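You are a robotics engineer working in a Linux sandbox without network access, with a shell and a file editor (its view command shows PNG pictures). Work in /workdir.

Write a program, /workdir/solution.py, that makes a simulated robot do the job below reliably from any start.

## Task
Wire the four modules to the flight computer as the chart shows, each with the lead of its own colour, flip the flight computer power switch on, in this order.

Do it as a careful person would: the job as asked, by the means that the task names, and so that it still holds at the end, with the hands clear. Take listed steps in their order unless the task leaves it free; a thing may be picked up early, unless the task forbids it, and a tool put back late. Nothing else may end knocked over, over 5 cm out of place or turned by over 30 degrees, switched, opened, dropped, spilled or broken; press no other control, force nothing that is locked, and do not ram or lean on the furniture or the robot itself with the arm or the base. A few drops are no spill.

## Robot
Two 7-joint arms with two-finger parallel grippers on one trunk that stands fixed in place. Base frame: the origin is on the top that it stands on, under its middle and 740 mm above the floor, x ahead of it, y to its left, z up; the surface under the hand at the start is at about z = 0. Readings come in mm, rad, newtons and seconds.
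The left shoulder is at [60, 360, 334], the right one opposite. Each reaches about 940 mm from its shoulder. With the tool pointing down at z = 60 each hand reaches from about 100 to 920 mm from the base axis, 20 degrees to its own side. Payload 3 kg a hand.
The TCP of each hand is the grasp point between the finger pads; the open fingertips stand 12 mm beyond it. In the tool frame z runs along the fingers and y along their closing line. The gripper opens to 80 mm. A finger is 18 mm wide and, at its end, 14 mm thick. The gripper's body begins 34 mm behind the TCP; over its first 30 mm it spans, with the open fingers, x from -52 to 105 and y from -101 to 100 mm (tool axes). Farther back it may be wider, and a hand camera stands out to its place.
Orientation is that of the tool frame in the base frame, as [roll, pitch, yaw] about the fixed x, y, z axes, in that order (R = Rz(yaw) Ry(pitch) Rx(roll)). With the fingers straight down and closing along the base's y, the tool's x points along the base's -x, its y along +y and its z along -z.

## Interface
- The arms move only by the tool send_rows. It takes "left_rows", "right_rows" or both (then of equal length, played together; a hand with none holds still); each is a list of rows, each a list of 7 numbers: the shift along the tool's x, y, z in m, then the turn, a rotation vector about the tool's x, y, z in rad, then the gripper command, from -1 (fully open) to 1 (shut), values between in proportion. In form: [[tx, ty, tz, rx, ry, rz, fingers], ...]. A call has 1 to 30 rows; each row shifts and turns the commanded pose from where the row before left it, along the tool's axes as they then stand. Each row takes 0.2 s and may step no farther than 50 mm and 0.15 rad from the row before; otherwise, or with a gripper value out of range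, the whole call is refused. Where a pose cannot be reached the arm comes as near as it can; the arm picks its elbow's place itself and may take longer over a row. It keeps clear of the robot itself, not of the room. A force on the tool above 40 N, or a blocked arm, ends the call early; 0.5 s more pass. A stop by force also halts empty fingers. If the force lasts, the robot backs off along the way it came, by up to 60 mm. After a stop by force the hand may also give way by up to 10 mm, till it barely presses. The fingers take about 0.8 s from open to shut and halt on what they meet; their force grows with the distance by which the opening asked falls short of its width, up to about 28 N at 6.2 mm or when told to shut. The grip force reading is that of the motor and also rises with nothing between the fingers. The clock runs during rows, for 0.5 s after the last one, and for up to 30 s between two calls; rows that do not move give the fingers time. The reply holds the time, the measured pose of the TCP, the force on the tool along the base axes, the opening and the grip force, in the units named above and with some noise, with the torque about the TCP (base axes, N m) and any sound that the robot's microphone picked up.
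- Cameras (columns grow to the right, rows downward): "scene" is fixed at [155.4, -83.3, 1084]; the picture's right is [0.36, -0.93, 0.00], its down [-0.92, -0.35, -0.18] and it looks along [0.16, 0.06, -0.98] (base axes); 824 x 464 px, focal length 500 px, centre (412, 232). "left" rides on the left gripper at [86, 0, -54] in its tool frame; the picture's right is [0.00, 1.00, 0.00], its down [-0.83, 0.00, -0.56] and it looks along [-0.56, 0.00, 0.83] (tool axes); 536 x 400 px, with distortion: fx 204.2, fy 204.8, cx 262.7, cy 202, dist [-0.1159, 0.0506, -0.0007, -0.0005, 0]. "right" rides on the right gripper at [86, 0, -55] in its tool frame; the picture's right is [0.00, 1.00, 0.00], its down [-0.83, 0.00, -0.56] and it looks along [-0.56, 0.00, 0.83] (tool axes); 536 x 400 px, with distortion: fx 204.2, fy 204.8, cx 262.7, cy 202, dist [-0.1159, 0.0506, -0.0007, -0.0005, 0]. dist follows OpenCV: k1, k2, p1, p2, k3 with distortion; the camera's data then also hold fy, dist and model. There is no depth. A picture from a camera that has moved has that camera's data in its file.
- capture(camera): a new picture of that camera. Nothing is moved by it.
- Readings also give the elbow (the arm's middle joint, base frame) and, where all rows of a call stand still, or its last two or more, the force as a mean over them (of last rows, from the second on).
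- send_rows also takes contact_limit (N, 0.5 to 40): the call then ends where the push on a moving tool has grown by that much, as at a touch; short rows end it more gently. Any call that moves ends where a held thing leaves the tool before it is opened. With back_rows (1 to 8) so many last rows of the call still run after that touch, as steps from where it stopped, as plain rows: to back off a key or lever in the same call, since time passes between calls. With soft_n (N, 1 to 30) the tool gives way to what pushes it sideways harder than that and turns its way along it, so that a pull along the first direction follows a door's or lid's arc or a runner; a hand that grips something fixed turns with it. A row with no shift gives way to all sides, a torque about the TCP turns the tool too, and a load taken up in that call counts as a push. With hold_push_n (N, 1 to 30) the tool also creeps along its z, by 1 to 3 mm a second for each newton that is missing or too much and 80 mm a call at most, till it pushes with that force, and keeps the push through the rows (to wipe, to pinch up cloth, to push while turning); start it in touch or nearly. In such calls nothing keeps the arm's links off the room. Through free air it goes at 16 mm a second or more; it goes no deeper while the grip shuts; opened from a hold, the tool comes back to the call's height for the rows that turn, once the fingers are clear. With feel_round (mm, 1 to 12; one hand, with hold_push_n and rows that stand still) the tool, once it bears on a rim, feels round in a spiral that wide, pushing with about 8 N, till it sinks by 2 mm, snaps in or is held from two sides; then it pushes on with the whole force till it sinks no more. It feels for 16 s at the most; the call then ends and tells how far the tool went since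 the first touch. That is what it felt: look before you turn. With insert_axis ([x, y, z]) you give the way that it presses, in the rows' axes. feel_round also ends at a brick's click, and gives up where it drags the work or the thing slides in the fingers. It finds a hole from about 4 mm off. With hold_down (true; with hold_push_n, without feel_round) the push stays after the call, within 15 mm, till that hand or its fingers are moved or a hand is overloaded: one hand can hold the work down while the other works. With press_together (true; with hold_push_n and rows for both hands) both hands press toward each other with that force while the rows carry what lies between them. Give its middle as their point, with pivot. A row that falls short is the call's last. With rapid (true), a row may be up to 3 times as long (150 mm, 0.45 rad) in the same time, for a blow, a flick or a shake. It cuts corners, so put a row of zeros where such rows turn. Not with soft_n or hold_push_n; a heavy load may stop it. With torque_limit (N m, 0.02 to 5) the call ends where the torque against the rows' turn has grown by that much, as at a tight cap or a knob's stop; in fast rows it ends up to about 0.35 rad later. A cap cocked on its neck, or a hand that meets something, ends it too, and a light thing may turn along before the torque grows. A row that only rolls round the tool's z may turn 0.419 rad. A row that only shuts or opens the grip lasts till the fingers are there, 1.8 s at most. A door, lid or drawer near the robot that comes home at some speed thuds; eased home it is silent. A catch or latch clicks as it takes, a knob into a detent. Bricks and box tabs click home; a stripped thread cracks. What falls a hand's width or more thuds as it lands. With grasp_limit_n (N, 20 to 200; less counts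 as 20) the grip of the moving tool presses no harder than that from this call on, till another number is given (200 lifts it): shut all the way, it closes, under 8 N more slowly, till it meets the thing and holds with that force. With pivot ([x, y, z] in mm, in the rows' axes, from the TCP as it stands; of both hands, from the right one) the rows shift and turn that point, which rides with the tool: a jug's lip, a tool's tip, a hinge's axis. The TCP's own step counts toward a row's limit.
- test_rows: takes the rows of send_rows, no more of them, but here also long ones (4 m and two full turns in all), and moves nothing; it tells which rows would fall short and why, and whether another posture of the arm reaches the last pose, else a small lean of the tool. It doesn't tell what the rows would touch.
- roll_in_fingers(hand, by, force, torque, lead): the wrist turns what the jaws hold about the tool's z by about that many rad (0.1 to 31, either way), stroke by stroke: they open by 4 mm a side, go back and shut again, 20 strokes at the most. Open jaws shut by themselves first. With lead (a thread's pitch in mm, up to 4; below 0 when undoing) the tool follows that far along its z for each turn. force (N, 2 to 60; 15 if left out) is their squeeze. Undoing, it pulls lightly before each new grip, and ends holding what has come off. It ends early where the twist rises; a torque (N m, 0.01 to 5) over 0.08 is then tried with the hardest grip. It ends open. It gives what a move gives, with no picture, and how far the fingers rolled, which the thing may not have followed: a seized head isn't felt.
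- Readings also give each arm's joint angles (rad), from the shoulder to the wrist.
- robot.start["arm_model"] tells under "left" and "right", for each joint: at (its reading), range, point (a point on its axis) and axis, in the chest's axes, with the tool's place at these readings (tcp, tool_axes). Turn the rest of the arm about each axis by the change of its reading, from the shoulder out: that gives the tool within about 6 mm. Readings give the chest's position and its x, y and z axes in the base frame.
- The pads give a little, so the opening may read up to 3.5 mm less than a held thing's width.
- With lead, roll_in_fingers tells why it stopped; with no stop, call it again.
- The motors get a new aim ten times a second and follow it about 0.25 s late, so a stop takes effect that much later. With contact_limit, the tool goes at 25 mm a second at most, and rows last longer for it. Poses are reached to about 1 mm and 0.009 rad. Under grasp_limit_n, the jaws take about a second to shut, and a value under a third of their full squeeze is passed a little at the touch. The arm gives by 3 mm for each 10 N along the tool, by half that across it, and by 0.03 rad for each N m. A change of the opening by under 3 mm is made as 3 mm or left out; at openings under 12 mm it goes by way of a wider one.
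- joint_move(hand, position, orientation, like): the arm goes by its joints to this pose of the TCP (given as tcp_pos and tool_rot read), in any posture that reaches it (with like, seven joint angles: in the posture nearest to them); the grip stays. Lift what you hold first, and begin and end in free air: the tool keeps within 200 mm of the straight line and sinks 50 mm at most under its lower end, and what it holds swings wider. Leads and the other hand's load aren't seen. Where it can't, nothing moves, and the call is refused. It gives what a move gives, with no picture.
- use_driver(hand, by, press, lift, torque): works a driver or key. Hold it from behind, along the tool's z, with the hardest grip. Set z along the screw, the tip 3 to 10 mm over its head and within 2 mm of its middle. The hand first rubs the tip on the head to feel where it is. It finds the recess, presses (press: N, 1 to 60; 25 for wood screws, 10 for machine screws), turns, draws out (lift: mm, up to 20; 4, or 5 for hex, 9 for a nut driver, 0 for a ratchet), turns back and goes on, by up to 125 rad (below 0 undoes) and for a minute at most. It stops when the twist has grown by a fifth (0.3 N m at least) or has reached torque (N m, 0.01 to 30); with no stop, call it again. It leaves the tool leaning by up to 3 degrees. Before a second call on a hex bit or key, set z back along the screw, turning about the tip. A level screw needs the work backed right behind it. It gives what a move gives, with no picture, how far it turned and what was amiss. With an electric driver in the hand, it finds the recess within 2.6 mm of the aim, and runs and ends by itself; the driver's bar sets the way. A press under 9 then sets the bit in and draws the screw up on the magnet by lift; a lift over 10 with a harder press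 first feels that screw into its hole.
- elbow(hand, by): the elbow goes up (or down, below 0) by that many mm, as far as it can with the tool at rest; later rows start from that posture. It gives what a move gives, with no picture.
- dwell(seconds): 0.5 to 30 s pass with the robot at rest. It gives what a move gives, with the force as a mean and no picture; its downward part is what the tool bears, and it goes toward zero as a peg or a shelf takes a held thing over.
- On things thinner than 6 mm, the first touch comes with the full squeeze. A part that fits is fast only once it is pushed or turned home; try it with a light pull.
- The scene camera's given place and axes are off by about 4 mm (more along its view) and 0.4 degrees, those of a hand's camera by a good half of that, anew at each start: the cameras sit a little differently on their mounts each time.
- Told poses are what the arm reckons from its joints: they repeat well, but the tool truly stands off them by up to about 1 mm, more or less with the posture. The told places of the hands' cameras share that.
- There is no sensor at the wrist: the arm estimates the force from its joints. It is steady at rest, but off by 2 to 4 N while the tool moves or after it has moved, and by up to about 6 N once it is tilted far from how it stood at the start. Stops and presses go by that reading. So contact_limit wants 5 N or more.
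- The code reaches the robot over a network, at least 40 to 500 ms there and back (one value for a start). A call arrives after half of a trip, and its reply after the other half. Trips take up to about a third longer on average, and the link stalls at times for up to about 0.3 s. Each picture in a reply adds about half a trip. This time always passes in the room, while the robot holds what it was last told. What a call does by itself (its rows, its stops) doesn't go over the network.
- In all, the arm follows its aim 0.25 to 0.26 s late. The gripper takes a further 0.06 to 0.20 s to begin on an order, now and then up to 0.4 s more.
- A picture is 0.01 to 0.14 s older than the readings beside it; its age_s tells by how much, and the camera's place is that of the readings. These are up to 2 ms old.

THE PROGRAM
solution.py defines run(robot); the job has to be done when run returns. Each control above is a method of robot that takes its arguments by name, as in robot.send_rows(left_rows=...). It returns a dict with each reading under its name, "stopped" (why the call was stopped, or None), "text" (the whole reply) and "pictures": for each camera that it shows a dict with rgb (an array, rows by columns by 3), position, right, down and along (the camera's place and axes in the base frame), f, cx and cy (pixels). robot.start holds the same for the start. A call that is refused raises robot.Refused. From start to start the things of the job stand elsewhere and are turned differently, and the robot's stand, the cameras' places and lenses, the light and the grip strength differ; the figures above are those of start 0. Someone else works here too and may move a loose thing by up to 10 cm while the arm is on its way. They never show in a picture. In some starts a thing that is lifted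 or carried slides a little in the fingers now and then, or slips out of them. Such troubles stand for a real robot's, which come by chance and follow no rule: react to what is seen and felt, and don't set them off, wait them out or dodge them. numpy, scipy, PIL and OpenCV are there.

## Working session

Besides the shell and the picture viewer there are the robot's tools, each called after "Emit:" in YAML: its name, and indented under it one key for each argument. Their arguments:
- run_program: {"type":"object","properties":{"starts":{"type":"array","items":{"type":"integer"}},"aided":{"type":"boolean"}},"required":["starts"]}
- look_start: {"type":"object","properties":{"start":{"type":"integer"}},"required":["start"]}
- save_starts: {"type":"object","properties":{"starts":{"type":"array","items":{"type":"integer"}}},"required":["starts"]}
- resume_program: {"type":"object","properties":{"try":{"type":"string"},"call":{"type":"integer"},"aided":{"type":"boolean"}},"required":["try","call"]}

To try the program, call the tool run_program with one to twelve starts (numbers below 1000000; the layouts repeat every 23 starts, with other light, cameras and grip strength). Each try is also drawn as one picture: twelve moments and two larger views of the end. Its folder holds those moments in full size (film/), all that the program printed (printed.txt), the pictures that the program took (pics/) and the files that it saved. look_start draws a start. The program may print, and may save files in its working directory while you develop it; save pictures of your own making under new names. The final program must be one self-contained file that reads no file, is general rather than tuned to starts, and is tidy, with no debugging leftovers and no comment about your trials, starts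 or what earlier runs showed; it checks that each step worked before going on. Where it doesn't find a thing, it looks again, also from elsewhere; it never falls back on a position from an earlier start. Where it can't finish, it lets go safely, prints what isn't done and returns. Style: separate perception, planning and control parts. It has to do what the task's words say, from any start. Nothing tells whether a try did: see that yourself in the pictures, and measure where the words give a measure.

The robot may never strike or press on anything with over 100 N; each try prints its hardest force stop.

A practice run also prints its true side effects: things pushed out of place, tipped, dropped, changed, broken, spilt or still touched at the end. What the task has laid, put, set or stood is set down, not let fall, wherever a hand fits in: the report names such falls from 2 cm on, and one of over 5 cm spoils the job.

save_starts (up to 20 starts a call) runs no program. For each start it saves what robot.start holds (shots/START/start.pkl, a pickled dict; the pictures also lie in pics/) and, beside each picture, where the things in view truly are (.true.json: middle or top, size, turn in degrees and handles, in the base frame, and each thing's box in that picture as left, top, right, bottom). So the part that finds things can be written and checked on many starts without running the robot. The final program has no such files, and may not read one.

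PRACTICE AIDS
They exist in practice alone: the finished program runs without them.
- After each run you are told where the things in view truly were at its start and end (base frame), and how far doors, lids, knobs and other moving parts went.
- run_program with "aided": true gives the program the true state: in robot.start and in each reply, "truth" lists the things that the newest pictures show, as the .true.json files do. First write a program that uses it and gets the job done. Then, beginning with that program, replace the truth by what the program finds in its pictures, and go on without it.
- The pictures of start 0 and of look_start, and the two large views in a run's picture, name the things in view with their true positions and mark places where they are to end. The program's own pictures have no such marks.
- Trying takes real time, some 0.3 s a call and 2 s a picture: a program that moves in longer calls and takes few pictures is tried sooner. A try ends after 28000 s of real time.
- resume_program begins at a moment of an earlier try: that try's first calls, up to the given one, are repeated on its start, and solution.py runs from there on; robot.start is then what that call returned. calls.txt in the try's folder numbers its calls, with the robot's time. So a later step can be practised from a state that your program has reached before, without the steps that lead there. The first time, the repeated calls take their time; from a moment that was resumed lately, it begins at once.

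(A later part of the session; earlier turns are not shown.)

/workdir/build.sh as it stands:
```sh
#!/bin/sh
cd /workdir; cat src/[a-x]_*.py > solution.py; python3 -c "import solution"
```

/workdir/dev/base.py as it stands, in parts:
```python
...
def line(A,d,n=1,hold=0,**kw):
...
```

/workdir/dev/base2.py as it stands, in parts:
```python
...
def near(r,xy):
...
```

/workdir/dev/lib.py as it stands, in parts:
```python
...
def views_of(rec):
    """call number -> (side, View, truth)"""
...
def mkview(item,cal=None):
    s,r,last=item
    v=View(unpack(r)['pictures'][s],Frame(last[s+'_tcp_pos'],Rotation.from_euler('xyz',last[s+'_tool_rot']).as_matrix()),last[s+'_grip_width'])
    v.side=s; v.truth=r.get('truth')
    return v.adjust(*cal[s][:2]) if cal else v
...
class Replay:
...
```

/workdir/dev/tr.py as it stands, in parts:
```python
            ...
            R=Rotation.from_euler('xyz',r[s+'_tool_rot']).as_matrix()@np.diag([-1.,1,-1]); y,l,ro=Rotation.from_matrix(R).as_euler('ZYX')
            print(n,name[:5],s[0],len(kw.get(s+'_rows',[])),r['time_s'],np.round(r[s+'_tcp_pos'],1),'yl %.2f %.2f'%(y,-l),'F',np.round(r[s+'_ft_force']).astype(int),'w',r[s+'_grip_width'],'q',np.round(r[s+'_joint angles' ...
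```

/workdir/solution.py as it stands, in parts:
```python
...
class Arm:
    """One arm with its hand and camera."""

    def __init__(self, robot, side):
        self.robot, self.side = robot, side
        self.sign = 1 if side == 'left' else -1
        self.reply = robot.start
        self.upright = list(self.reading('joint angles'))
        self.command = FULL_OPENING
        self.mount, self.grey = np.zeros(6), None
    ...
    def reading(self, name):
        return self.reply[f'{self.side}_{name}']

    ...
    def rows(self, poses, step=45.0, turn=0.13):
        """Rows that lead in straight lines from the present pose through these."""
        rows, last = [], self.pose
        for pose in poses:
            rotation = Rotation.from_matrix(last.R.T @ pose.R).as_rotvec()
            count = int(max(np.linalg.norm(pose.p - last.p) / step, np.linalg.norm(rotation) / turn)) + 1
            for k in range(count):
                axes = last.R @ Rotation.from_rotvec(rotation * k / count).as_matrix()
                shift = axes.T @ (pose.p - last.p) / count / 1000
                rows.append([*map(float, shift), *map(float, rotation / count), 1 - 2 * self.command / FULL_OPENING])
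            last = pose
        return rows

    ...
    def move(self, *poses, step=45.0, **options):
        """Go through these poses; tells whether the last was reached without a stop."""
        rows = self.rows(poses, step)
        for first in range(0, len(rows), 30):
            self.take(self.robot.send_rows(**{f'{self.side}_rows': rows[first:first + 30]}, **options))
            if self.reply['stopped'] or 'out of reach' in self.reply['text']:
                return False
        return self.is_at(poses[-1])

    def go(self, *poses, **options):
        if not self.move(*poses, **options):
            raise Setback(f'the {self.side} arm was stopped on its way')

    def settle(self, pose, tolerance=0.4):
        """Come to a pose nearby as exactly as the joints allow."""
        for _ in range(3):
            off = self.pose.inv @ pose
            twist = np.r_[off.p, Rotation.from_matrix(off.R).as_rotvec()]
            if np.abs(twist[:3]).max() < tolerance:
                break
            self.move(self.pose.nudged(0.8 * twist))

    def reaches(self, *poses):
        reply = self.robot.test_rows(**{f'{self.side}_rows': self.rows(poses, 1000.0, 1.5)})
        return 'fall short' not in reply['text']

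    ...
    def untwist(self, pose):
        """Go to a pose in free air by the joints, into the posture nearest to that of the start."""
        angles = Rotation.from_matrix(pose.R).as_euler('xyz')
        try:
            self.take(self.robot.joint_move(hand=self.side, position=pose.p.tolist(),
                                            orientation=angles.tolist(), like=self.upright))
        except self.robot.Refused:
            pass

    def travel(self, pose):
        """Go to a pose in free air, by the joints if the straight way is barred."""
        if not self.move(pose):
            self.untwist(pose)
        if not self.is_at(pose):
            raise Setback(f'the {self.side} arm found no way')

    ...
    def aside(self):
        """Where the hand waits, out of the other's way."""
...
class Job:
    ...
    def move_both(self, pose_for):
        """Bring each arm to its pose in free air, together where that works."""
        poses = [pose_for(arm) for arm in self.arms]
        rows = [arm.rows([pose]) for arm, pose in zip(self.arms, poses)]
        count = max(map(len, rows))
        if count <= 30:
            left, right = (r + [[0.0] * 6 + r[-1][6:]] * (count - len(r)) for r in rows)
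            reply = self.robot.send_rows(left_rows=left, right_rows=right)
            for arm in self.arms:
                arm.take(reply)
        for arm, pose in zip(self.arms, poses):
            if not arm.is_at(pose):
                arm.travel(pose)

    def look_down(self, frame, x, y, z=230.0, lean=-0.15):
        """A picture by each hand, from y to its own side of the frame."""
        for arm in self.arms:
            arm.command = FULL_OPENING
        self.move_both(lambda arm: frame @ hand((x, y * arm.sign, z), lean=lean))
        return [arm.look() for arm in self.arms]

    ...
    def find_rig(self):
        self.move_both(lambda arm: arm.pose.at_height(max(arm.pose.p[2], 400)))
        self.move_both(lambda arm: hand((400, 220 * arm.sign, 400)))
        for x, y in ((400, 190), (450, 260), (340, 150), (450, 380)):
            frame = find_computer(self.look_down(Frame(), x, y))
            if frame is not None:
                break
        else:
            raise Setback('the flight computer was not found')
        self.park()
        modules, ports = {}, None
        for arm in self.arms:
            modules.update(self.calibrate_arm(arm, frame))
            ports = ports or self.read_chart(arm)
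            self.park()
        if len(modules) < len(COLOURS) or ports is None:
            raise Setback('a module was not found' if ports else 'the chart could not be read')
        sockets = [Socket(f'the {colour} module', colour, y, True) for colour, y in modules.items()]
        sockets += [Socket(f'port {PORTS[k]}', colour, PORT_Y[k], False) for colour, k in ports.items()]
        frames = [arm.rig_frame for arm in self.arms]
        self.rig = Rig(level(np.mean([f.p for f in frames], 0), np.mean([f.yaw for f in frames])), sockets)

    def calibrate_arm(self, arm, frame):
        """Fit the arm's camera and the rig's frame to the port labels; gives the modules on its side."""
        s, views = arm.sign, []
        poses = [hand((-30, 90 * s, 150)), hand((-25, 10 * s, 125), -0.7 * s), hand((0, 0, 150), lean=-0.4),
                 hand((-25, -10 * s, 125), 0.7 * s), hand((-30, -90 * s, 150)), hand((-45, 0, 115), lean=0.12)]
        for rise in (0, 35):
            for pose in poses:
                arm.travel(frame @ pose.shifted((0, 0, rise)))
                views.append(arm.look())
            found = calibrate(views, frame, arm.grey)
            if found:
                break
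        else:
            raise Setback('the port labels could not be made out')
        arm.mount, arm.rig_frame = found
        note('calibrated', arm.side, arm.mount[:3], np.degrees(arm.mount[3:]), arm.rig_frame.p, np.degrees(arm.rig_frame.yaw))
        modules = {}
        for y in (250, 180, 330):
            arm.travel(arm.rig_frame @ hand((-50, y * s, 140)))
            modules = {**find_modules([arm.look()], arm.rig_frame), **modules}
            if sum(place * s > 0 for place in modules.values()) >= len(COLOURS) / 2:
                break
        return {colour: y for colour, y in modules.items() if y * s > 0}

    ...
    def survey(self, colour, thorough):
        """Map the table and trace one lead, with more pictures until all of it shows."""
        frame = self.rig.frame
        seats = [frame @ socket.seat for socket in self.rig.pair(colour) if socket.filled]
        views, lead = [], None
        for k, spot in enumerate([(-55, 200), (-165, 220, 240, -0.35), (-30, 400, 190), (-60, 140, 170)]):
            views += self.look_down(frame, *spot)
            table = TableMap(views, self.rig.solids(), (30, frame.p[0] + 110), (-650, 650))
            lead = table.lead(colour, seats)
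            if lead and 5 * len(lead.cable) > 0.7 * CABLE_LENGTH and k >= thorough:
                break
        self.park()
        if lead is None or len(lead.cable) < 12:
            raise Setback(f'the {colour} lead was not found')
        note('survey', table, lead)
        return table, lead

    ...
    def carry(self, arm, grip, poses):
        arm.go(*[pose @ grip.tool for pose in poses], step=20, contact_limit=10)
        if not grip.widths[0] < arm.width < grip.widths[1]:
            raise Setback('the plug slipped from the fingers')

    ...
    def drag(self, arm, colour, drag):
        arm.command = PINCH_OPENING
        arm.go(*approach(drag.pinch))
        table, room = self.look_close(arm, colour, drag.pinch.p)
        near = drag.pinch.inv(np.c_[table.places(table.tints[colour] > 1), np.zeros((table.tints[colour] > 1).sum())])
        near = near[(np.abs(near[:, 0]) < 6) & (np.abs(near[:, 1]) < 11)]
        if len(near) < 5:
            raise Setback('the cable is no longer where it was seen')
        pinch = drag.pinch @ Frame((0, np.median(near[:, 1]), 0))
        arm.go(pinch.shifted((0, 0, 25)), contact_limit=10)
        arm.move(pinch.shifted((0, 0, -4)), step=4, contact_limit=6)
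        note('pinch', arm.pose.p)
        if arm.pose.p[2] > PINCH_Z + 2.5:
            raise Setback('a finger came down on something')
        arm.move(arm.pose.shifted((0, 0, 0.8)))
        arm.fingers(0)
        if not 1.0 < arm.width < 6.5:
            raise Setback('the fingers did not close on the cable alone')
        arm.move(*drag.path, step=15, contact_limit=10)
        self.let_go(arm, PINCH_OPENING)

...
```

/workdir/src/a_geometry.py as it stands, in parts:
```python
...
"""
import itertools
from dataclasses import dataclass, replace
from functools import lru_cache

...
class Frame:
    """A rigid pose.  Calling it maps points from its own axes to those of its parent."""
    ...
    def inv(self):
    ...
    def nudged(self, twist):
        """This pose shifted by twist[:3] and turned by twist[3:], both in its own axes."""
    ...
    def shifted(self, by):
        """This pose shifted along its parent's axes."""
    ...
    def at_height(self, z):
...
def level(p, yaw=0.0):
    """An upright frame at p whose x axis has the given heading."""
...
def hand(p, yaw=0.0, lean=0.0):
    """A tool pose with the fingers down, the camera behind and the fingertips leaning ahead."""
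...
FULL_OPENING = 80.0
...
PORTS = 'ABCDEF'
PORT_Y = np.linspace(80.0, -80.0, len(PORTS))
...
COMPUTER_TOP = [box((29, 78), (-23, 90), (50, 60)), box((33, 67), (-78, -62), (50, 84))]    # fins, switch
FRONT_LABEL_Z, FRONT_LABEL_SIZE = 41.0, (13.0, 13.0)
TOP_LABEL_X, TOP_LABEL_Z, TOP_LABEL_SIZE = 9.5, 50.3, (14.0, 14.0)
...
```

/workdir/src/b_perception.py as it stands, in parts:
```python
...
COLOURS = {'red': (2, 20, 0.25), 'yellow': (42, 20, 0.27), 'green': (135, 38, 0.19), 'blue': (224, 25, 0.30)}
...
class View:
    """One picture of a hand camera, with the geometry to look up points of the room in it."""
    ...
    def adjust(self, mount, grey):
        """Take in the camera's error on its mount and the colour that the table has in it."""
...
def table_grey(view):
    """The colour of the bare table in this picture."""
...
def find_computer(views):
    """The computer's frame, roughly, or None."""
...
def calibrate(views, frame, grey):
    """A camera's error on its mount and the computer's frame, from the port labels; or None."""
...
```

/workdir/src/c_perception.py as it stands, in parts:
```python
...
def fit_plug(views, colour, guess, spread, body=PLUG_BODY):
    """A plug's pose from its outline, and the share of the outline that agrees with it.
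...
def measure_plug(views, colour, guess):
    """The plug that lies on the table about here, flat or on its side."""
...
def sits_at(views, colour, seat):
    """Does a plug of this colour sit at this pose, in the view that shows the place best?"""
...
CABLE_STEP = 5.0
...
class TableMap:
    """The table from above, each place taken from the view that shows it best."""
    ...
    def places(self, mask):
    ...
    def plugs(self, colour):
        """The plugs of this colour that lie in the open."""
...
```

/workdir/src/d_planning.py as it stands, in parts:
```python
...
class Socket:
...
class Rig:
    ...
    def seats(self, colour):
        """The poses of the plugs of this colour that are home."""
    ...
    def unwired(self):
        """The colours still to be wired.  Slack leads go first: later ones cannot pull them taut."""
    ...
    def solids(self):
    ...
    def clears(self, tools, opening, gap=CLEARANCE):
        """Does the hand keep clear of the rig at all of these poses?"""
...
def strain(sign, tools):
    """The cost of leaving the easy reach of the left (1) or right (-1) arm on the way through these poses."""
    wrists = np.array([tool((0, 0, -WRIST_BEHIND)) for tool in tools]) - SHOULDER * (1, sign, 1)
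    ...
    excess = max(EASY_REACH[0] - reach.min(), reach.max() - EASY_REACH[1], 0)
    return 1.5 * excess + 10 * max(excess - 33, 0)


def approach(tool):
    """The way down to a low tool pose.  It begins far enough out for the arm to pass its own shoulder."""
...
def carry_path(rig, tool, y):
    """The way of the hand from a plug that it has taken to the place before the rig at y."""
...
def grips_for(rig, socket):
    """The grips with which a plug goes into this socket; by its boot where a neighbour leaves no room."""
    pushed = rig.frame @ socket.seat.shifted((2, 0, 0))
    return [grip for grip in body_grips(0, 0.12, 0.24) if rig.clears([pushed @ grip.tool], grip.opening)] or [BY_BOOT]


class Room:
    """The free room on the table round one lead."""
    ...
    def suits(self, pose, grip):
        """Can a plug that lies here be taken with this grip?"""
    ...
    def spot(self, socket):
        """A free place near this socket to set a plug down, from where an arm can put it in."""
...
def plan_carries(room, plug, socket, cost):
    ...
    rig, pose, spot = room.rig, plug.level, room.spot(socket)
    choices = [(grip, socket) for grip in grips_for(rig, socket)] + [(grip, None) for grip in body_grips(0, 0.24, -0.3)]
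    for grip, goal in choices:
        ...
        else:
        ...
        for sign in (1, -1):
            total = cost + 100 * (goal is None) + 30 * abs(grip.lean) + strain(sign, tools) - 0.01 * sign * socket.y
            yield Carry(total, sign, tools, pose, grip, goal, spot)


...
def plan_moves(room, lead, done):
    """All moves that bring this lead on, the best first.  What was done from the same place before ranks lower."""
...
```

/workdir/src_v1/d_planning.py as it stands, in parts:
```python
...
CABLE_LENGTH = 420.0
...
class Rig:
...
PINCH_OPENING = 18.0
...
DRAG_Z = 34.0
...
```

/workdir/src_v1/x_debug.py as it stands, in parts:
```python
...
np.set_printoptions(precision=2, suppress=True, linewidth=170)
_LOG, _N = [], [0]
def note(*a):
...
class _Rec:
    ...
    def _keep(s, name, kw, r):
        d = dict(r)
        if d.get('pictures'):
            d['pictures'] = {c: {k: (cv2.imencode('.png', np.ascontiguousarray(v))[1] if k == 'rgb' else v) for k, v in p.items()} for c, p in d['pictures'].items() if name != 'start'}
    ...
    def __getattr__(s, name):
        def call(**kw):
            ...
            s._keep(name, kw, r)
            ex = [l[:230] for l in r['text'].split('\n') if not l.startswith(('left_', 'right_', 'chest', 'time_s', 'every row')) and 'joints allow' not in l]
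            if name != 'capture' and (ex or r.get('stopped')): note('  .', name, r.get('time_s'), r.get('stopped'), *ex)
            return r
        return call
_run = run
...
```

```bash
cd /workdir && cat > src/e_control.py <<'E'


# =============================================================================================
# Control
# =============================================================================================

class Setback(Exception):
    """A step did not work."""


class Arm:
    """One arm with its hand and camera."""

    def __init__(self, robot, side):
        self.robot, self.side = robot, side
        self.sign = 1 if side == 'left' else -1
        self.reply = robot.start
        self.upright = list(self.reading('joint angles'))
        self.aside = hand((340, 560 * self.sign, 300))      # where it waits, out of the other's way
        self.command = FULL_OPENING
        self.taken_at = None                                # the pose at which it took what it holds
        self.mount, self.grey, self.rig_frame = np.zeros(6), None, None

    def reading(self, name):
        return self.reply[f'{self.side}_{name}']

    @property
    def pose(self):
        return Frame(self.reading('tcp_pos'), Rotation.from_euler('xyz', self.reading('tool_rot')).as_matrix())

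    @property
    def width(self):
        return self.reading('grip_width')

    @property
    def twisted(self):
        return np.abs(np.array(self.reading('joint angles'))[[2, 4]]).max() > 0.8

    def heard(self, sound):
        return any(line.startswith('heard') and sound in line for line in self.reply['text'].splitlines())

    def is_at(self, pose):
        off = pose.inv @ self.pose
        return np.linalg.norm(off.p) < 5 and Rotation.from_matrix(off.R).magnitude() < 0.06

    def rows(self, poses, step=45.0, turn=0.13):
        """Rows that lead in straight lines from the present pose through these."""
        rows, last = [], self.pose
        for pose in poses:
            rotation = Rotation.from_matrix(last.R.T @ pose.R).as_rotvec()
            count = int(max(np.linalg.norm(pose.p - last.p) / step, np.linalg.norm(rotation) / turn)) + 1
            for k in range(count):
                axes = last.R @ Rotation.from_rotvec(rotation * k / count).as_matrix()
                shift = axes.T @ (pose.p - last.p) / count / 1000
                rows.append([*map(float, shift), *map(float, rotation / count), 1 - 2 * self.command / FULL_OPENING])
            last = pose
        return rows

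    def move(self, *poses, step=45.0, **options):
        """Go through these poses; tells whether the last was reached without a stop."""
        rows = self.rows(poses, step)
        for first in range(0, len(rows), 30):
            self.reply = self.robot.send_rows(**{f'{self.side}_rows': rows[first:first + 30]}, **options)
            if self.reply['stopped'] or 'out of reach' in self.reply['text']:
                return False
        return self.is_at(poses[-1])

    def go(self, *poses, **options):
        if not self.move(*poses, **options):
            raise Setback(f'the {self.side} arm was stopped on its way')

    def settle(self, pose, tolerance=0.4):
        """Come to a pose nearby as exactly as the joints allow."""
        for _ in range(3):
            off = self.pose.inv @ pose
            twist = np.r_[off.p, Rotation.from_matrix(off.R).as_rotvec()]
            if np.abs(twist[:3]).max() < tolerance:
                break
            self.move(self.pose.nudged(0.8 * twist))

    def reaches(self, poses):
        reply = self.robot.test_rows(**{f'{self.side}_rows': self.rows(poses, 1000.0, 1.5)})
        return 'fall short' not in reply['text']

    def untwist(self, pose):
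        """Go to a pose in free air by the joints, into the posture nearest to that of the start."""
        angles = Rotation.from_matrix(pose.R).as_euler('xyz')
        with suppress(self.robot.Refused):
            self.reply = self.robot.joint_move(hand=self.side, position=pose.p.tolist(),
                                               orientation=angles.tolist(), like=self.upright)

    def travel(self, pose):
        """Go to a pose in free air, by the joints if the straight way is barred."""
        if not self.move(pose):
            self.untwist(pose)
        if not self.is_at(pose):
            raise Setback(f'the {self.side} arm found no way')

    def rise(self):
        """Come up from the table; outward first, if the arm is folded too tightly for that."""
        high, low = approach(self.pose)
        if self.pose.p[2] < 120 and not self.move(self.pose.at_height(low.p[2]), low, high):
            self.move(high.at_height(self.pose.p[2]), high, contact_limit=10)

    def fingers(self, opening):
        self.command = opening
        self.move(self.pose)

    def take(self, widths):
        """Shut the fingers on a thing that is about so wide."""
        self.taken_at = self.pose
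        self.fingers(0)
        if not widths[0] < self.width < widths[1]:
            raise Setback('the fingers did not close on the lead alone')

    def release(self):
        """Open just enough and lift the fingers off."""
        self.taken_at = None
        self.fingers(self.width + 12)
        self.move(self.pose.shifted((0, 0, 30)), step=15)

    def put_down(self, place):
        """Bring what the hand holds to this place and heading, lower it as it was taken, and release it."""
        turned = level((*place.p[:2], self.pose.p[2]), place.yaw - self.taken_at.yaw) @ Frame(R=self.taken_at.R)
        if self.width > 1:
            self.move(turned, step=20, contact_limit=10)
            self.move(self.pose.at_height(self.taken_at.p[2] + 1.5), step=4, contact_limit=7)
        self.release()

    def look(self, rig=None):
        view = View(self.robot.capture(camera=self.side)['pictures'][self.side], self.pose, self.width)
        if self.grey is None:
            self.grey = table_grey(view)
        if rig:
            view.modules = rig.modules()
        return view.adjust(self.mount, self.grey)


class Job:
    MOST_MOVES = 48
    MOVES_IN_TURN = 8       # after so many on one lead, the others get their turn

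    def __init__(self, robot):
        self.robot = robot
        self.arms = {1: Arm(robot, 'left'), -1: Arm(robot, 'right')}
        self.rig = None
        self.switched_on = False

    # --------------------------------------------------------------------------- both arms

    def move_both(self, pose_for):
        """Bring each arm to its pose in free air, together where that works."""
        poses = {arm: pose_for(arm) for arm in self.arms.values()}
        rows = [arm.rows([pose]) for arm, pose in poses.items()]
        count = max(map(len, rows))
        if count <= 30:
            left, right = (r + [[0.0] * 6 + r[-1][6:]] * (count - len(r)) for r in rows)
            reply = self.robot.send_rows(left_rows=left, right_rows=right)
            for arm in poses:
                arm.reply = reply
        for arm, pose in poses.items():
            if not arm.is_at(pose):
                arm.travel(pose)

    def look_down(self, frame, x, y, z=230.0, lean=-0.15):
        """A picture by each hand, from y to its own side of the frame."""
        for arm in self.arms.values():
            arm.command = FULL_OPENING
        self.move_both(lambda arm: frame @ hand((x, y * arm.sign, z), lean=lean))
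        return [arm.look(self.rig) for arm in self.arms.values()]

    def park(self):
        """Set down whatever is held, and bring both hands up and aside."""
        for arm in self.arms.values():
            if arm.taken_at is not None:
                in_place = self.rig.clears([arm.pose.at_height(arm.taken_at.p[2])], arm.width + 12)
                arm.put_down(arm.pose if in_place else carry_path(self.rig, arm.pose, 0)[1])
            arm.rise()
        with suppress(Setback):
            if not all(arm.is_at(arm.aside) for arm in self.arms.values()):
                self.move_both(lambda arm: arm.aside)
        for arm in self.arms.values():
            if arm.twisted or not arm.is_at(arm.aside):
                arm.untwist(arm.aside)

    def nearer_arm(self, point):
        return self.arms[1 if point[1] > 0 else -1]

    # ------------------------------------------------------------------ the rig and the chart

    def find_rig(self):
        self.move_both(lambda arm: arm.pose.at_height(max(arm.pose.p[2], 400)))
        self.move_both(lambda arm: hand((400, 220 * arm.sign, 400)))
        for x, y in ((400, 190), (450, 260), (340, 150), (450, 380)):
            frame = find_computer(self.look_down(Frame(), x, y))
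            if frame is not None:
                break
        else:
            raise Setback('the flight computer was not found')
        self.park()
        modules, ports = {}, None
        for arm in self.arms.values():
            self.calibrate_arm(arm, frame)
            modules.update(self.find_modules(arm))
            ports = ports or self.read_chart(arm)
            self.park()
        if len(modules) < len(COLOURS) or ports is None:
            raise Setback('a module was not found' if ports else 'the chart could not be read')
        sockets = [Socket(f'the {colour} module', colour, y, True) for colour, y in modules.items()]
        sockets += [Socket(f'port {PORTS[k]}', colour, PORT_Y[k], False) for colour, k in ports.items()]
        frames = [arm.rig_frame for arm in self.arms.values()]
        self.rig = Rig(level(np.mean([f.p for f in frames], 0), np.mean([f.yaw for f in frames])), sockets)

    def calibrate_arm(self, arm, frame):
        """Fit the arm's camera and the rig's frame, as this arm finds it, to the port labels."""
        s, views = arm.sign, []
        poses = [hand((-30, 90 * s, 150)), hand((-25, 10 * s, 125), -0.7 * s), hand((0, 0, 150), lean=-0.4),
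                 hand((-25, -10 * s, 125), 0.7 * s), hand((-30, -90 * s, 150)), hand((-45, 0, 115), lean=0.12)]
        for rise in (0, 35):
            for pose in poses:
                arm.travel(frame @ pose.shifted((0, 0, rise)))
                views.append(arm.look())
            found = calibrate(views, frame, arm.grey)
            if found:
                arm.mount, arm.rig_frame = found
                note('calibrated', arm.side, arm.mount[:3], np.degrees(arm.mount[3:]), arm.rig_frame.p, np.degrees(arm.rig_frame.yaw))
                return
        raise Setback('the port labels could not be made out')

    def find_modules(self, arm):
        """The places of the modules on this arm's side."""
        modules = {}
        for y in (250, 180, 330):
            arm.travel(arm.rig_frame @ hand((-50, y * arm.sign, 140)))
            seen = find_modules([arm.look()], arm.rig_frame)
            modules = {**{colour: place for colour, place in seen.items() if place * arm.sign > 0}, **modules}
            if len(modules) >= len(COLOURS) / 2:
                break
        return modules

    def read_chart(self, arm):
        for x, y, z in ((0, 0, 410), (-40, 60, 380), (-20, -60, 440)):
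            arm.travel(arm.rig_frame @ hand((x, y * arm.sign, z), lean=0.3))
            ports = read_chart(arm.look(), arm.rig_frame)
            if ports:
                return ports
        return None

    # ------------------------------------------------------------------------ the leads

    def check_sockets(self):
        """Look whether each plug that was put in is still home, from close by where in doubt."""
        views = self.look_down(self.rig.frame, -55, 200)
        for socket in self.rig.sockets:
            seat = self.rig.frame @ socket.seat
            if socket.filled and not sits_at(views, socket.colour, seat):
                self.park()
                arm, socket.filled = self.nearer_arm(seat.p), False
                for pose in (hand((-5, 0, 120), lean=-0.3), hand((-20, 0, 85))):
                    arm.travel(seat @ pose)
                    socket.filled = socket.filled or sits_at([arm.look(self.rig)], socket.colour, seat)
                self.park()
        return views

    def trace(self, colour, views, doubts):
        """Map the table and trace one lead, with more pictures until all of it shows."""
        frame = self.rig.frame
        further = [(-165, 220, 240, -0.35), (-30, 400, 190), (-60, 140, 170)]
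        for count in range(len(further) + 1):
            table = TableMap(views, self.rig.solids(), (30, frame.p[0] + 110), (-650, 650))
            lead = table.lead(colour, self.rig.seats(colour))
            whole = lead and CABLE_STEP * len(lead.cable) > 0.7 * CABLE_LENGTH
            if count == len(further) or whole and count >= doubts:
                break
            views = views + self.look_down(frame, *further[count])
        if lead is None or len(lead.cable) < 12:
            raise Setback(f'the {colour} lead was not found')
        note('lead', colour, len(lead.cable) * 5, [p and (p.pose.p[:2].round().tolist(), round(np.degrees(p.pose.yaw)), round(float(p.quality), 2), p.on_side) for p in lead.plugs], lead.cable[[0, -1]].round().tolist())
        return table, lead

    def look_close(self, arm, near):
        """A map of the table round a point, from where the hand stands."""
        return TableMap([arm.look(self.rig)], self.rig.solids(), *(near[:2, None] + (-70, 70)))

    def pick(self, arm, colour, expected, grip):
        """Look at the plug twice on the way down and take it; gives its pose in the tool's frame."""
        arm.command = grip.opening
        arm.go(*approach(expected @ grip.tool))
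        table = self.look_close(arm, expected.p)
        room = Room(table, self.rig, colour)
        seen = [plug.level for plug in table.plugs(colour) if np.linalg.norm(plug.pose.p - expected.p) < 25]
        if not seen or not room.suits(seen[0], grip):
            raise Setback('the plug does not lie free where it was seen')
        arm.go((seen[0] @ grip.tool).shifted((0, 0, 30)), contact_limit=10)
        plug = measure_plug(table.views + [arm.look(self.rig)], colour, seen[0])
        note('pick', plug.pose.p, np.degrees(Rotation.from_matrix(plug.pose.R).as_euler('xyz')), plug.quality, plug.on_side)
        if plug.quality < 0.5 or plug.on_side:
            raise Setback('the plug does not lie flat')
        tool = plug.level @ grip.tool
        arm.go(tool.shifted((0, 0, 13)), contact_limit=8)
        arm.settle(tool.shifted((0, 0, 13)), 0.7)
        arm.go(tool, step=3, contact_limit=7)
        arm.settle(tool)
        held = Frame(arm.pose.inv(plug.level.p) * (1, 0, 1), grip.tool.inv.R)
        arm.take(grip.widths)
        return held

    def carry(self, arm, grip, tools):
        arm.go(*tools, step=20, contact_limit=10)
        if not grip.widths[0] < arm.width < grip.widths[1]:
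            raise Setback('the plug slipped from the fingers')

    def insert(self, arm, socket, grip, held):
        """Line the held plug up with its socket and push it home; tells whether it snapped in."""
        ahead, stand_off = arm.rig_frame.R[:, 0], arm.pose
        for feeling in (False, True):
            view = arm.look(self.rig)
            pose, quality = fit_plug([view], socket.colour, view.tool @ held, grip.play)
            slid = (view.tool @ held).inv @ pose
            note('held', slid.p, np.degrees(Rotation.from_matrix(slid.R).as_rotvec()), quality, arm.width)
            if quality < 0.5 or Rotation.from_matrix(slid.R).magnitude() > 0.15 or np.linalg.norm(slid.p) > 5:
                return False
            home = arm.rig_frame @ socket.seat @ pose.inv @ view.tool
            before = home.shifted(-15 * ahead)
            arm.go(before.shifted((0, 0, 6) - 12 * ahead), before, step=15, contact_limit=10)
            arm.settle(before, 0.3)
            if feeling:
                arm.move(home.shifted(-10 * ahead))
                arm.move(*[arm.pose] * 10, hold_push_n=22, feel_round=4, insert_axis=(arm.pose.R.T @ ahead).tolist())
            else:
                arm.move(home.shifted(8 * ahead), step=2, contact_limit=22)
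            note('push', socket.name, arm.heard('snap'), (arm.pose.p - home.p).round(1))
            if arm.heard('snap'):
                return True
            arm.move(before.shifted(-12 * ahead), step=5)
            self.carry(arm, grip, [stand_off])
        return False

    def do_carry(self, arm, colour, move):
        held = self.pick(arm, colour, move.start, move.grip)
        if move.socket:
            self.carry(arm, move.grip, carry_path(self.rig, arm.pose, move.socket.y))
            if self.insert(arm, move.socket, move.grip, held):
                move.socket.filled = True
                return arm.release()
        else:
            self.carry(arm, move.grip, carry_path(self.rig, arm.pose, 0)[:2])
        arm.put_down(move.spot @ move.grip.tool)

    def do_drag(self, arm, colour, move):
        arm.command = PINCH_OPENING
        arm.go(*approach(move.start))
        table = self.look_close(arm, move.start.p)
        cable = move.start.inv(np.insert(table.places(table.tints[colour] > 1), 2, 0, axis=1))
        cable = cable[(np.abs(cable[:, :2]) < (6, 11)).all(1)]
        if len(cable) < 5:
            raise Setback('the cable is no longer where it was seen')
        pinch = move.start @ Frame((0, np.median(cable[:, 1]), 0))
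        arm.go(pinch.shifted((0, 0, 20)), contact_limit=10)
        arm.go(pinch.shifted((0, 0, 3)), step=4, contact_limit=7)
        arm.move(pinch.shifted((0, 0, -2)), step=0.8, contact_limit=6)
        note('pinch', arm.pose.p)
        arm.move(arm.pose.shifted((0, 0, 0.8)))
        arm.take((1.0, 6.5))
        arm.move(pinch.at_height(DRAG_Z), move.end, step=15, contact_limit=10)
        arm.put_down(arm.pose)

    def wire(self):
        """Look, make the best move and look again, until all plugs are seen to be home."""
        done, turns, doubts = [], dict.fromkeys(COLOURS, 0), 0
        for count in itertools.count():
            try:
                views = self.check_sockets()
                if not self.rig.unwired() or count == self.MOST_MOVES:
                    return
                colour = min(self.rig.unwired(), key=lambda colour: turns[colour] // self.MOVES_IN_TURN)
                turns[colour] += 1
                table, lead = self.trace(colour, views, doubts // 2)
                self.park()
                moves = plan_moves(Room(table, self.rig, colour), lead, done)
                move = next((move for move in moves[:20] if self.arms[move.sign].reaches(move.tools)), None)
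                if move is None:
                    raise Setback(f'the {colour} lead is out of reach')
                note('MOVE', colour, self.arms[move.sign].side, round(move.cost), move.start.p[:2].round(), round(np.degrees(move.start.yaw)), *((move.socket.name if move.socket else move.spot.p[:2].round(), move.grip.back, move.grip.lean) if isinstance(move, Carry) else ('drag', move.end.p[:2].round())))
                done.append(move)
                (self.do_carry if isinstance(move, Carry) else self.do_drag)(self.arms[move.sign], colour, move)
                doubts = 0
            except Setback as setback:
                note('SETBACK', setback)
                if count >= self.MOST_MOVES:
                    raise
                doubts += 1
            self.park()

    # ----------------------------------------------------------------------- the switch

    def find_switch(self, arm):
        arm.command = FULL_OPENING
        for height in (175, 210):
            views = []
            for pose in (hand((20, 0, height), -0.5), hand((20, -140, height), 0.5), hand((50, -70, height), lean=-0.3)):
                arm.travel(arm.rig_frame @ pose)
                views.append(arm.look())
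            cap = find_switch(views, arm.rig_frame)
            note('switch', cap)
            if cap is not None:
                return cap
        raise Setback('the power switch was not found')

    def switch_on(self):
        """Tip the lever over with the shut fingers, and see that it stays there."""
        self.park()
        arm = self.nearer_arm(self.rig.frame(COMPUTER_TOP[1].mean(0)))
        cap = self.find_switch(arm)
        for farther in (0, 2, 4):
            if cap[0] < SWITCH_PIVOT_X:
                arm.command = 0
                start = arm.rig_frame @ hand(cap + (-24, 0, 7))
                arm.go(start.at_height(140), start.at_height(105))
                arm.go(start, step=8, contact_limit=7)
                arm.move(start.shifted(arm.rig_frame.R[:, 0] * (25 + farther)), step=3, contact_limit=20)
                note('pushed', arm.rig_frame.inv(arm.pose.p), arm.heard('click'))
                arm.move(start, start.at_height(150))
                cap = self.find_switch(arm)
        self.switched_on = cap[0] > SWITCH_PIVOT_X

    def report(self):
        if self.rig is None:
            print('Not done: no lead is wired.')
        for socket in self.rig.sockets if self.rig else []:
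            if not socket.filled:
                print(f'Not done: the {socket.colour} lead is not in {socket.name}.')
        print('Done: all leads are wired and the power is on.' if self.switched_on else 'Not done: the power is not on.')


def run(robot):
    job = Job(robot)
    try:
        job.find_rig()
        job.wire()
        if not job.rig.unwired():
            job.switch_on()
    except (Setback, robot.Refused) as reason:
        print(f'Stopped: {reason}.')
    job.park()
    job.report()
E
python3 - <<'E'
p='/workdir/src/a_geometry.py'; s=open(p).read()
s=s.replace("import itertools\n","import itertools\nfrom contextlib import suppress\n")
s=s.replace("FRONT_LABEL_Z, FRONT","SWITCH_PIVOT_X = 50.0\nFRONT_LABEL_Z, FRONT",1)
open(p,'w').write(s)
p='/workdir/src/x_debug.py'; s=open(p).read()
s=s.replace("""            ex = [l[:230] for l in r['text'].split('\\n') if not l.startswith(('left_', 'right_', 'chest', 'time_s', 'every row')) and 'joints allow' not in l]
            if name != 'capture' and (ex or r.get('stopped')): note('  .', name, r.get('time_s'), r.get('stopped'), *ex)
""","""            ex = [l[:260] for l in r['text'].split('\\n') if not l.startswith(('left_', 'right_', 'chest', 'time_s', 'every row', 'stops so far', 'taken')) and 'joints allow' not in l]
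            if ex: note('  .', name, r.get('time_s'), *ex)
            if (r.get('time_s') or 0) > _CAP: raise SystemExit('time cap')
""")
s=s.replace("_LOG, _N = [], [0]","_CAP, _N = 900, [0]")
open(p,'w').write(s)
p='/workdir/src/c_perception.py'; s=open(p).read()
import re
s=re.sub(r"        note\('plugs'.*\n","",s)
open(p,'w').write(s)
E
./build.sh
cat > dev/t1.py <<'E'
exec(open('/workdir/dev/lib.py').read())
import time
def setup(d):
    j=Job(Replay(d)); j.find_rig(); return j
def state(j,truth):
    for s in j.rig.sockets:
        p=(j.rig.frame@s.seat).p
        s.filled=any(t['name']=='plug' and np.linalg.norm(np.array(t['centre'])-p)<5 for t in truth)
if __name__=='__main__':
  for d in ('017_start3','017_start5','017_start0'):
    j=setup(d); rec=j.robot.rec; W=views_of(rec); cal={a.side:(a.mount,a.grey) for a in j.arms.values()}
    pairs=[n for n in W if n+1 in W and n>38 and abs(W[n][2]['left_tcp_pos'][2]-230)<3]
    for n in pairs[::3]:
        vs=[mkview(W[n],cal),mkview(W[n+1],cal)]
        for v in vs: v.modules=j.rig.modules()
        state(j,vs[0].truth+vs[1].truth)
        out=[]
        for s in j.rig.sockets:
            got=[]
            note=lambda *a: got.append(a)
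            r=sits_at(vs,s.colour,j.rig.frame@s.seat)
            if s.filled or r or (got and got[0][4]>0.2): out.append(f"{s.name[4:8]}:{int(s.filled)}{int(r)} "+(f"{got[0][3].round(1)} {got[0][4]:.2f}" if got else 'unseen'))
        print(d,n,' | '.join(out))
E
python3 dev/t1.py
```

```text
017_start3 40 
017_start3 138 red :11 [ 0.5 -0.   0. ] 1.00 |  E:11 [1.8 0.5 0.2] 0.78
017_start3 205 red :11 [ 0.9 -0.2  0. ] 1.00 | blue:11 [ 0.7 -0.5  0.1] 1.00 |  E:11 [1.7 0.6 0.2] 1.00
017_start3 281 blue:11 [ 0.5 -0.3  0.1] 1.00 |  E:11 [1.8 0.5 0.2] 0.90 |  C:11 [ 1.1 -1.1  0.3] 0.65
017_start3 347 blue:11 [ 1.1 -0.2  0. ] 1.00 |  E:11 [2.1 0.9 0.2] 0.98 |  C:11 [ 1.2 -0.8  0.2] 0.73
017_start3 412 blue:11 [ 0.9 -0.2  0. ] 1.00 |  E:11 [1.6 0.7 0.2] 1.00 |  C:11 [ 1.3 -0.9  0.2] 0.63
017_start3 474 blue:11 [0.8 0.1 0. ] 1.00 |  E:11 [1.9 0.6 0.2] 0.90 |  C:11 [ 1.3 -0.7  0.2] 0.76
017_start3 566 yell:11 [0.  0.3 0. ] 0.54 | blue:11 [-0.5  1.8 -0.2] 1.00 |  E:11 [1.5 0.3 0.1] 1.00 |  C:11 [ 1.2 -1.   0.2] 0.66
017_start3 588 yell:11 [-0.4  0.3  0. ] 0.65 | blue:11 [-0.5  1.8 -0.2] 0.94 |  E:11 [1.8 0.3 0.2] 0.95 |  C:11 [ 1.3 -0.8  0.2] 0.85
017_start5 41 
017_start5 143 red :11 [1.1 0.1 0. ] 1.00
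017_start5 226 red :11 [1.3 0.1 0. ] 1.00 |  E:11 [0.3 0.5 0.2] 0.98
017_start5 291 red :11 [ 1.5 -0.1  0. ] 1.00 |  E:11 [0.4 0.4 0.1] 0.93
017_start5 362 red :11 [1.3 0.  0. ] 1.00 |  E:11 [0.9 0.3 0.1] 0.98
017_start5 422 red :11 [ 0.8 -0.1  0. ] 1.00 |  E:11 [0.4 0.3 0.1] 1.00
017_start5 492 
017_start5 566 
017_start5 636 
017_start5 740 
017_start5 993 
017_start0 40 
017_start0 176 
017_start0 306 
017_start0 430 
017_start0 523 
017_start0 595 
017_start0 664 
017_start0 724 
017_start0 831 
017_start0 963 
017_start0 1103 
```

```bash
cd /workdir && cat > dev/t2.py <<'E'
exec(open('/workdir/dev/t1.py').read().split("if __name__")[0])
def show(m):
    return f"{m.cost:.0f}{'LR'[m.sign<0]} {m.start.p[:2].round().astype(int).tolist()}/{np.degrees(m.start.yaw):.0f} "+((f"{m.socket.name if m.socket else m.spot.p[:2].round().tolist()} {m.grip.back:.0f}/{m.grip.lean}") if isinstance(m,Carry) else f"drag {m.end.p[:2].round().tolist()}")
if __name__=='__main__':
  for d in ('017_start3','017_start5','017_start0','017_start2'):
    j=setup(d); rec=j.robot.rec; W=views_of(rec); cal={a.side:(a.mount,a.grey) for a in j.arms.values()}
    ns=[n for n in W if 38<n<46]
    vs=[mkview(W[n],cal) for n in ns]
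    for v in vs: v.modules=j.rig.modules()
    T=TableMap(vs,j.rig.solids(),(30,565),(-650,650))
    print(d,ns,j.rig.unwired(),[(s.name,[g.lean for g in grips_for(j.rig,s)]) for s in j.rig.sockets] if d[-1]=='3' else '')
    for c in COLOURS:
        t=time.time(); L=T.lead(c,[]); ms=plan_moves(Room(T,j.rig,c),L,[])
        print(' ',c,'%.1fs'%(time.time()-t),len(ms),' | '.join(show(m) for m in ms[:3]))
E
python3 dev/t2.py
```

```text
017_start3 [40, 41, 43, 44] ['yellow', 'green', 'blue', 'red'] [('the red module', [0.0]), ('the yellow module', [0.24]), ('the green module', [0, 0.12, 0.24]), ('the blue module', [0, 0.12, 0.24]), ('port E', [0.12, 0.24]), ('port A', [0, 0.12, 0.24]), ('port F', [0.12, 0.24]), ('port C', [0, 0.12, 0.24])]
  red 0.7s 50 3R [310, -91]/29 port E 8/0.12 | 4L [310, -91]/29 port E 8/0.12 | 8L [310, -91]/29 port E 8/0.24
  yellow 0.8s 32 190L [388, -271]/13 drag [328.0, -264.0] | 192L [393, -270]/-7 drag [333.0, -263.0] | 196L [369, -276]/16 drag [309.0, -270.0]
  green 1.4s 54 35R [344, 205]/-36 port F 8/0.12 | 38R [344, 205]/-36 port F 8/0.24 | 65R [344, 205]/-36 the green module 8/0
  blue 1.0s 42 -3R [381, -121]/-23 the blue module 8/0 | 1R [381, -121]/-23 the blue module 8/0.12 | 37R [381, -121]/-23 the blue module 8/0.24
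017_start5 [41, 42, 44, 45] ['yellow', 'green', 'blue', 'red'] 
  red 0.8s 50 -3L [344, 58]/-17 the red module 24/0.0 | 3R [305, -60]/-18 port E 8/0.12 | 4L [305, -60]/-18 port E 8/0.12
  yellow 0.8s 32 199L [389, -277]/9 drag [310.0, -267.0] | 202L [379, -278]/7 drag [300.0, -267.0] | 207L [365, -280]/15 drag [285.0, -269.0]
  green 1.2s 72 23R [400, 169]/11 port F 8/0.12 | 24R [376, 291]/12 port F 8/0.12 | 24L [400, 169]/11 port F 8/0.12
  blue 0.8s 56 -3R [328, -133]/-0 the blue module 8/0 | -0L [328, -9]/0 port C 8/0 | 0R [328, -9]/0 port C 8/0
017_start0 [40, 41, 43, 44] ['green', 'yellow', 'blue', 'red'] 
  red 0.9s 46 -3L [399, 127]/-1 the red module 24/0.0 | 3R [394, 2]/0 port E 8/0.12 | 4L [394, 2]/0 port E 8/0.12
  yellow 1.2s 62 45L [399, -238]/-25 port A 8/0.12 | 47R [399, -238]/-25 port A 8/0.12 | 49L [399, -238]/-25 port A 8/0.24
  green 1.2s 72 33R [405, 205]/15 port F 8/0.12 | 35L [405, 205]/15 port F 8/0.12 | 37R [405, 205]/15 port F 8/0.24
  blue 1.0s 46 -3R [382, -160]/-24 the blue module 8/0 | 0R [382, -160]/-24 the blue module 8/0.12 | 7L [429, -50]/-15 port C 8/0.24
017_start2 [40, 41, 43, 44] ['green', 'yellow', 'blue', 'red'] 
  red 0.9s 50 2L [321, 138]/16 the red module 24/0.0 | 3R [356, 19]/15 port E 8/0.12 | 4L [356, 19]/15 port E 8/0.12
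  yellow 0.9s 72 -1L [292, -237]/-4 port A 8/0 | 3L [292, -237]/-4 port A 8/0.12 | 6L [292, -237]/-4 port A 8/0.24
  green 1.3s 62 18R [416, 278]/-15 port F 8/0.24 | 23R [385, 157]/-14 port F 8/0.12 | 24L [385, 157]/-14 port F 8/0.12
  blue 1.0s 56 -3R [378, -166]/3 the blue module 8/0 | -0L [371, -42]/3 port C 8/0 | 0R [371, -42]/3 port C 8/0
```

```bash
cd /workdir && sed -i 's/body_grips(0, 0.12, 0.24)/body_grips(0, 0.14, 0.28)/; s/body_grips(0, 0.24, -0.3)/body_grips(0, 0.28, -0.28)/' src/d_planning.py && ./build.sh && python3 dev/t2.py | head -5
```

```text
017_start3 [40, 41, 43, 44] ['yellow', 'green', 'blue', 'red'] [('the red module', [0.28]), ('the yellow module', [0.28]), ('the green module', [0, 0.14, 0.28]), ('the blue module', [0, 0.14, 0.28]), ('port E', [0.14, 0.28]), ('port A', [0, 0.14, 0.28]), ('port F', [0.14, 0.28]), ('port C', [0, 0.14, 0.28])]
  red 0.7s 50 5L [310, -91]/29 port E 8/0.14 | 7R [310, -91]/29 port E 8/0.14 | 9L [310, -91]/29 port E 8/0.28
  yellow 0.8s 32 190L [388, -271]/13 drag [328.0, -264.0] | 192L [393, -270]/-7 drag [333.0, -263.0] | 196L [369, -276]/16 drag [309.0, -270.0]
  green 1.4s 54 35R [344, 205]/-36 port F 8/0.14 | 39R [344, 205]/-36 port F 8/0.28 | 65R [344, 205]/-36 the green module 8/0
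  blue 1.0s 42 -3R [381, -121]/-23 the blue module 8/0 | 7R [381, -121]/-23 the blue module 8/0.14 | 48R [381, -121]/-23 the blue module 8/0.28
```

```bash
cd /workdir && python3 - <<'E'
p='/workdir/src/d_planning.py'; s=open(p).read()
s=s.replace("    return 1.5 * excess + 10 * max(excess - 33, 0)\n","    return 1.5 * excess + 10 * max(excess - 33, 0) + 0.05 * max(-sign * tools[-1].p[1], 0)\n")
s=s.replace(" + strain(sign, tools) - 0.01 * sign * socket.y"," + strain(sign, tools)")
open(p,'w').write(s)
E
./build.sh
```

```text
(no output)
```

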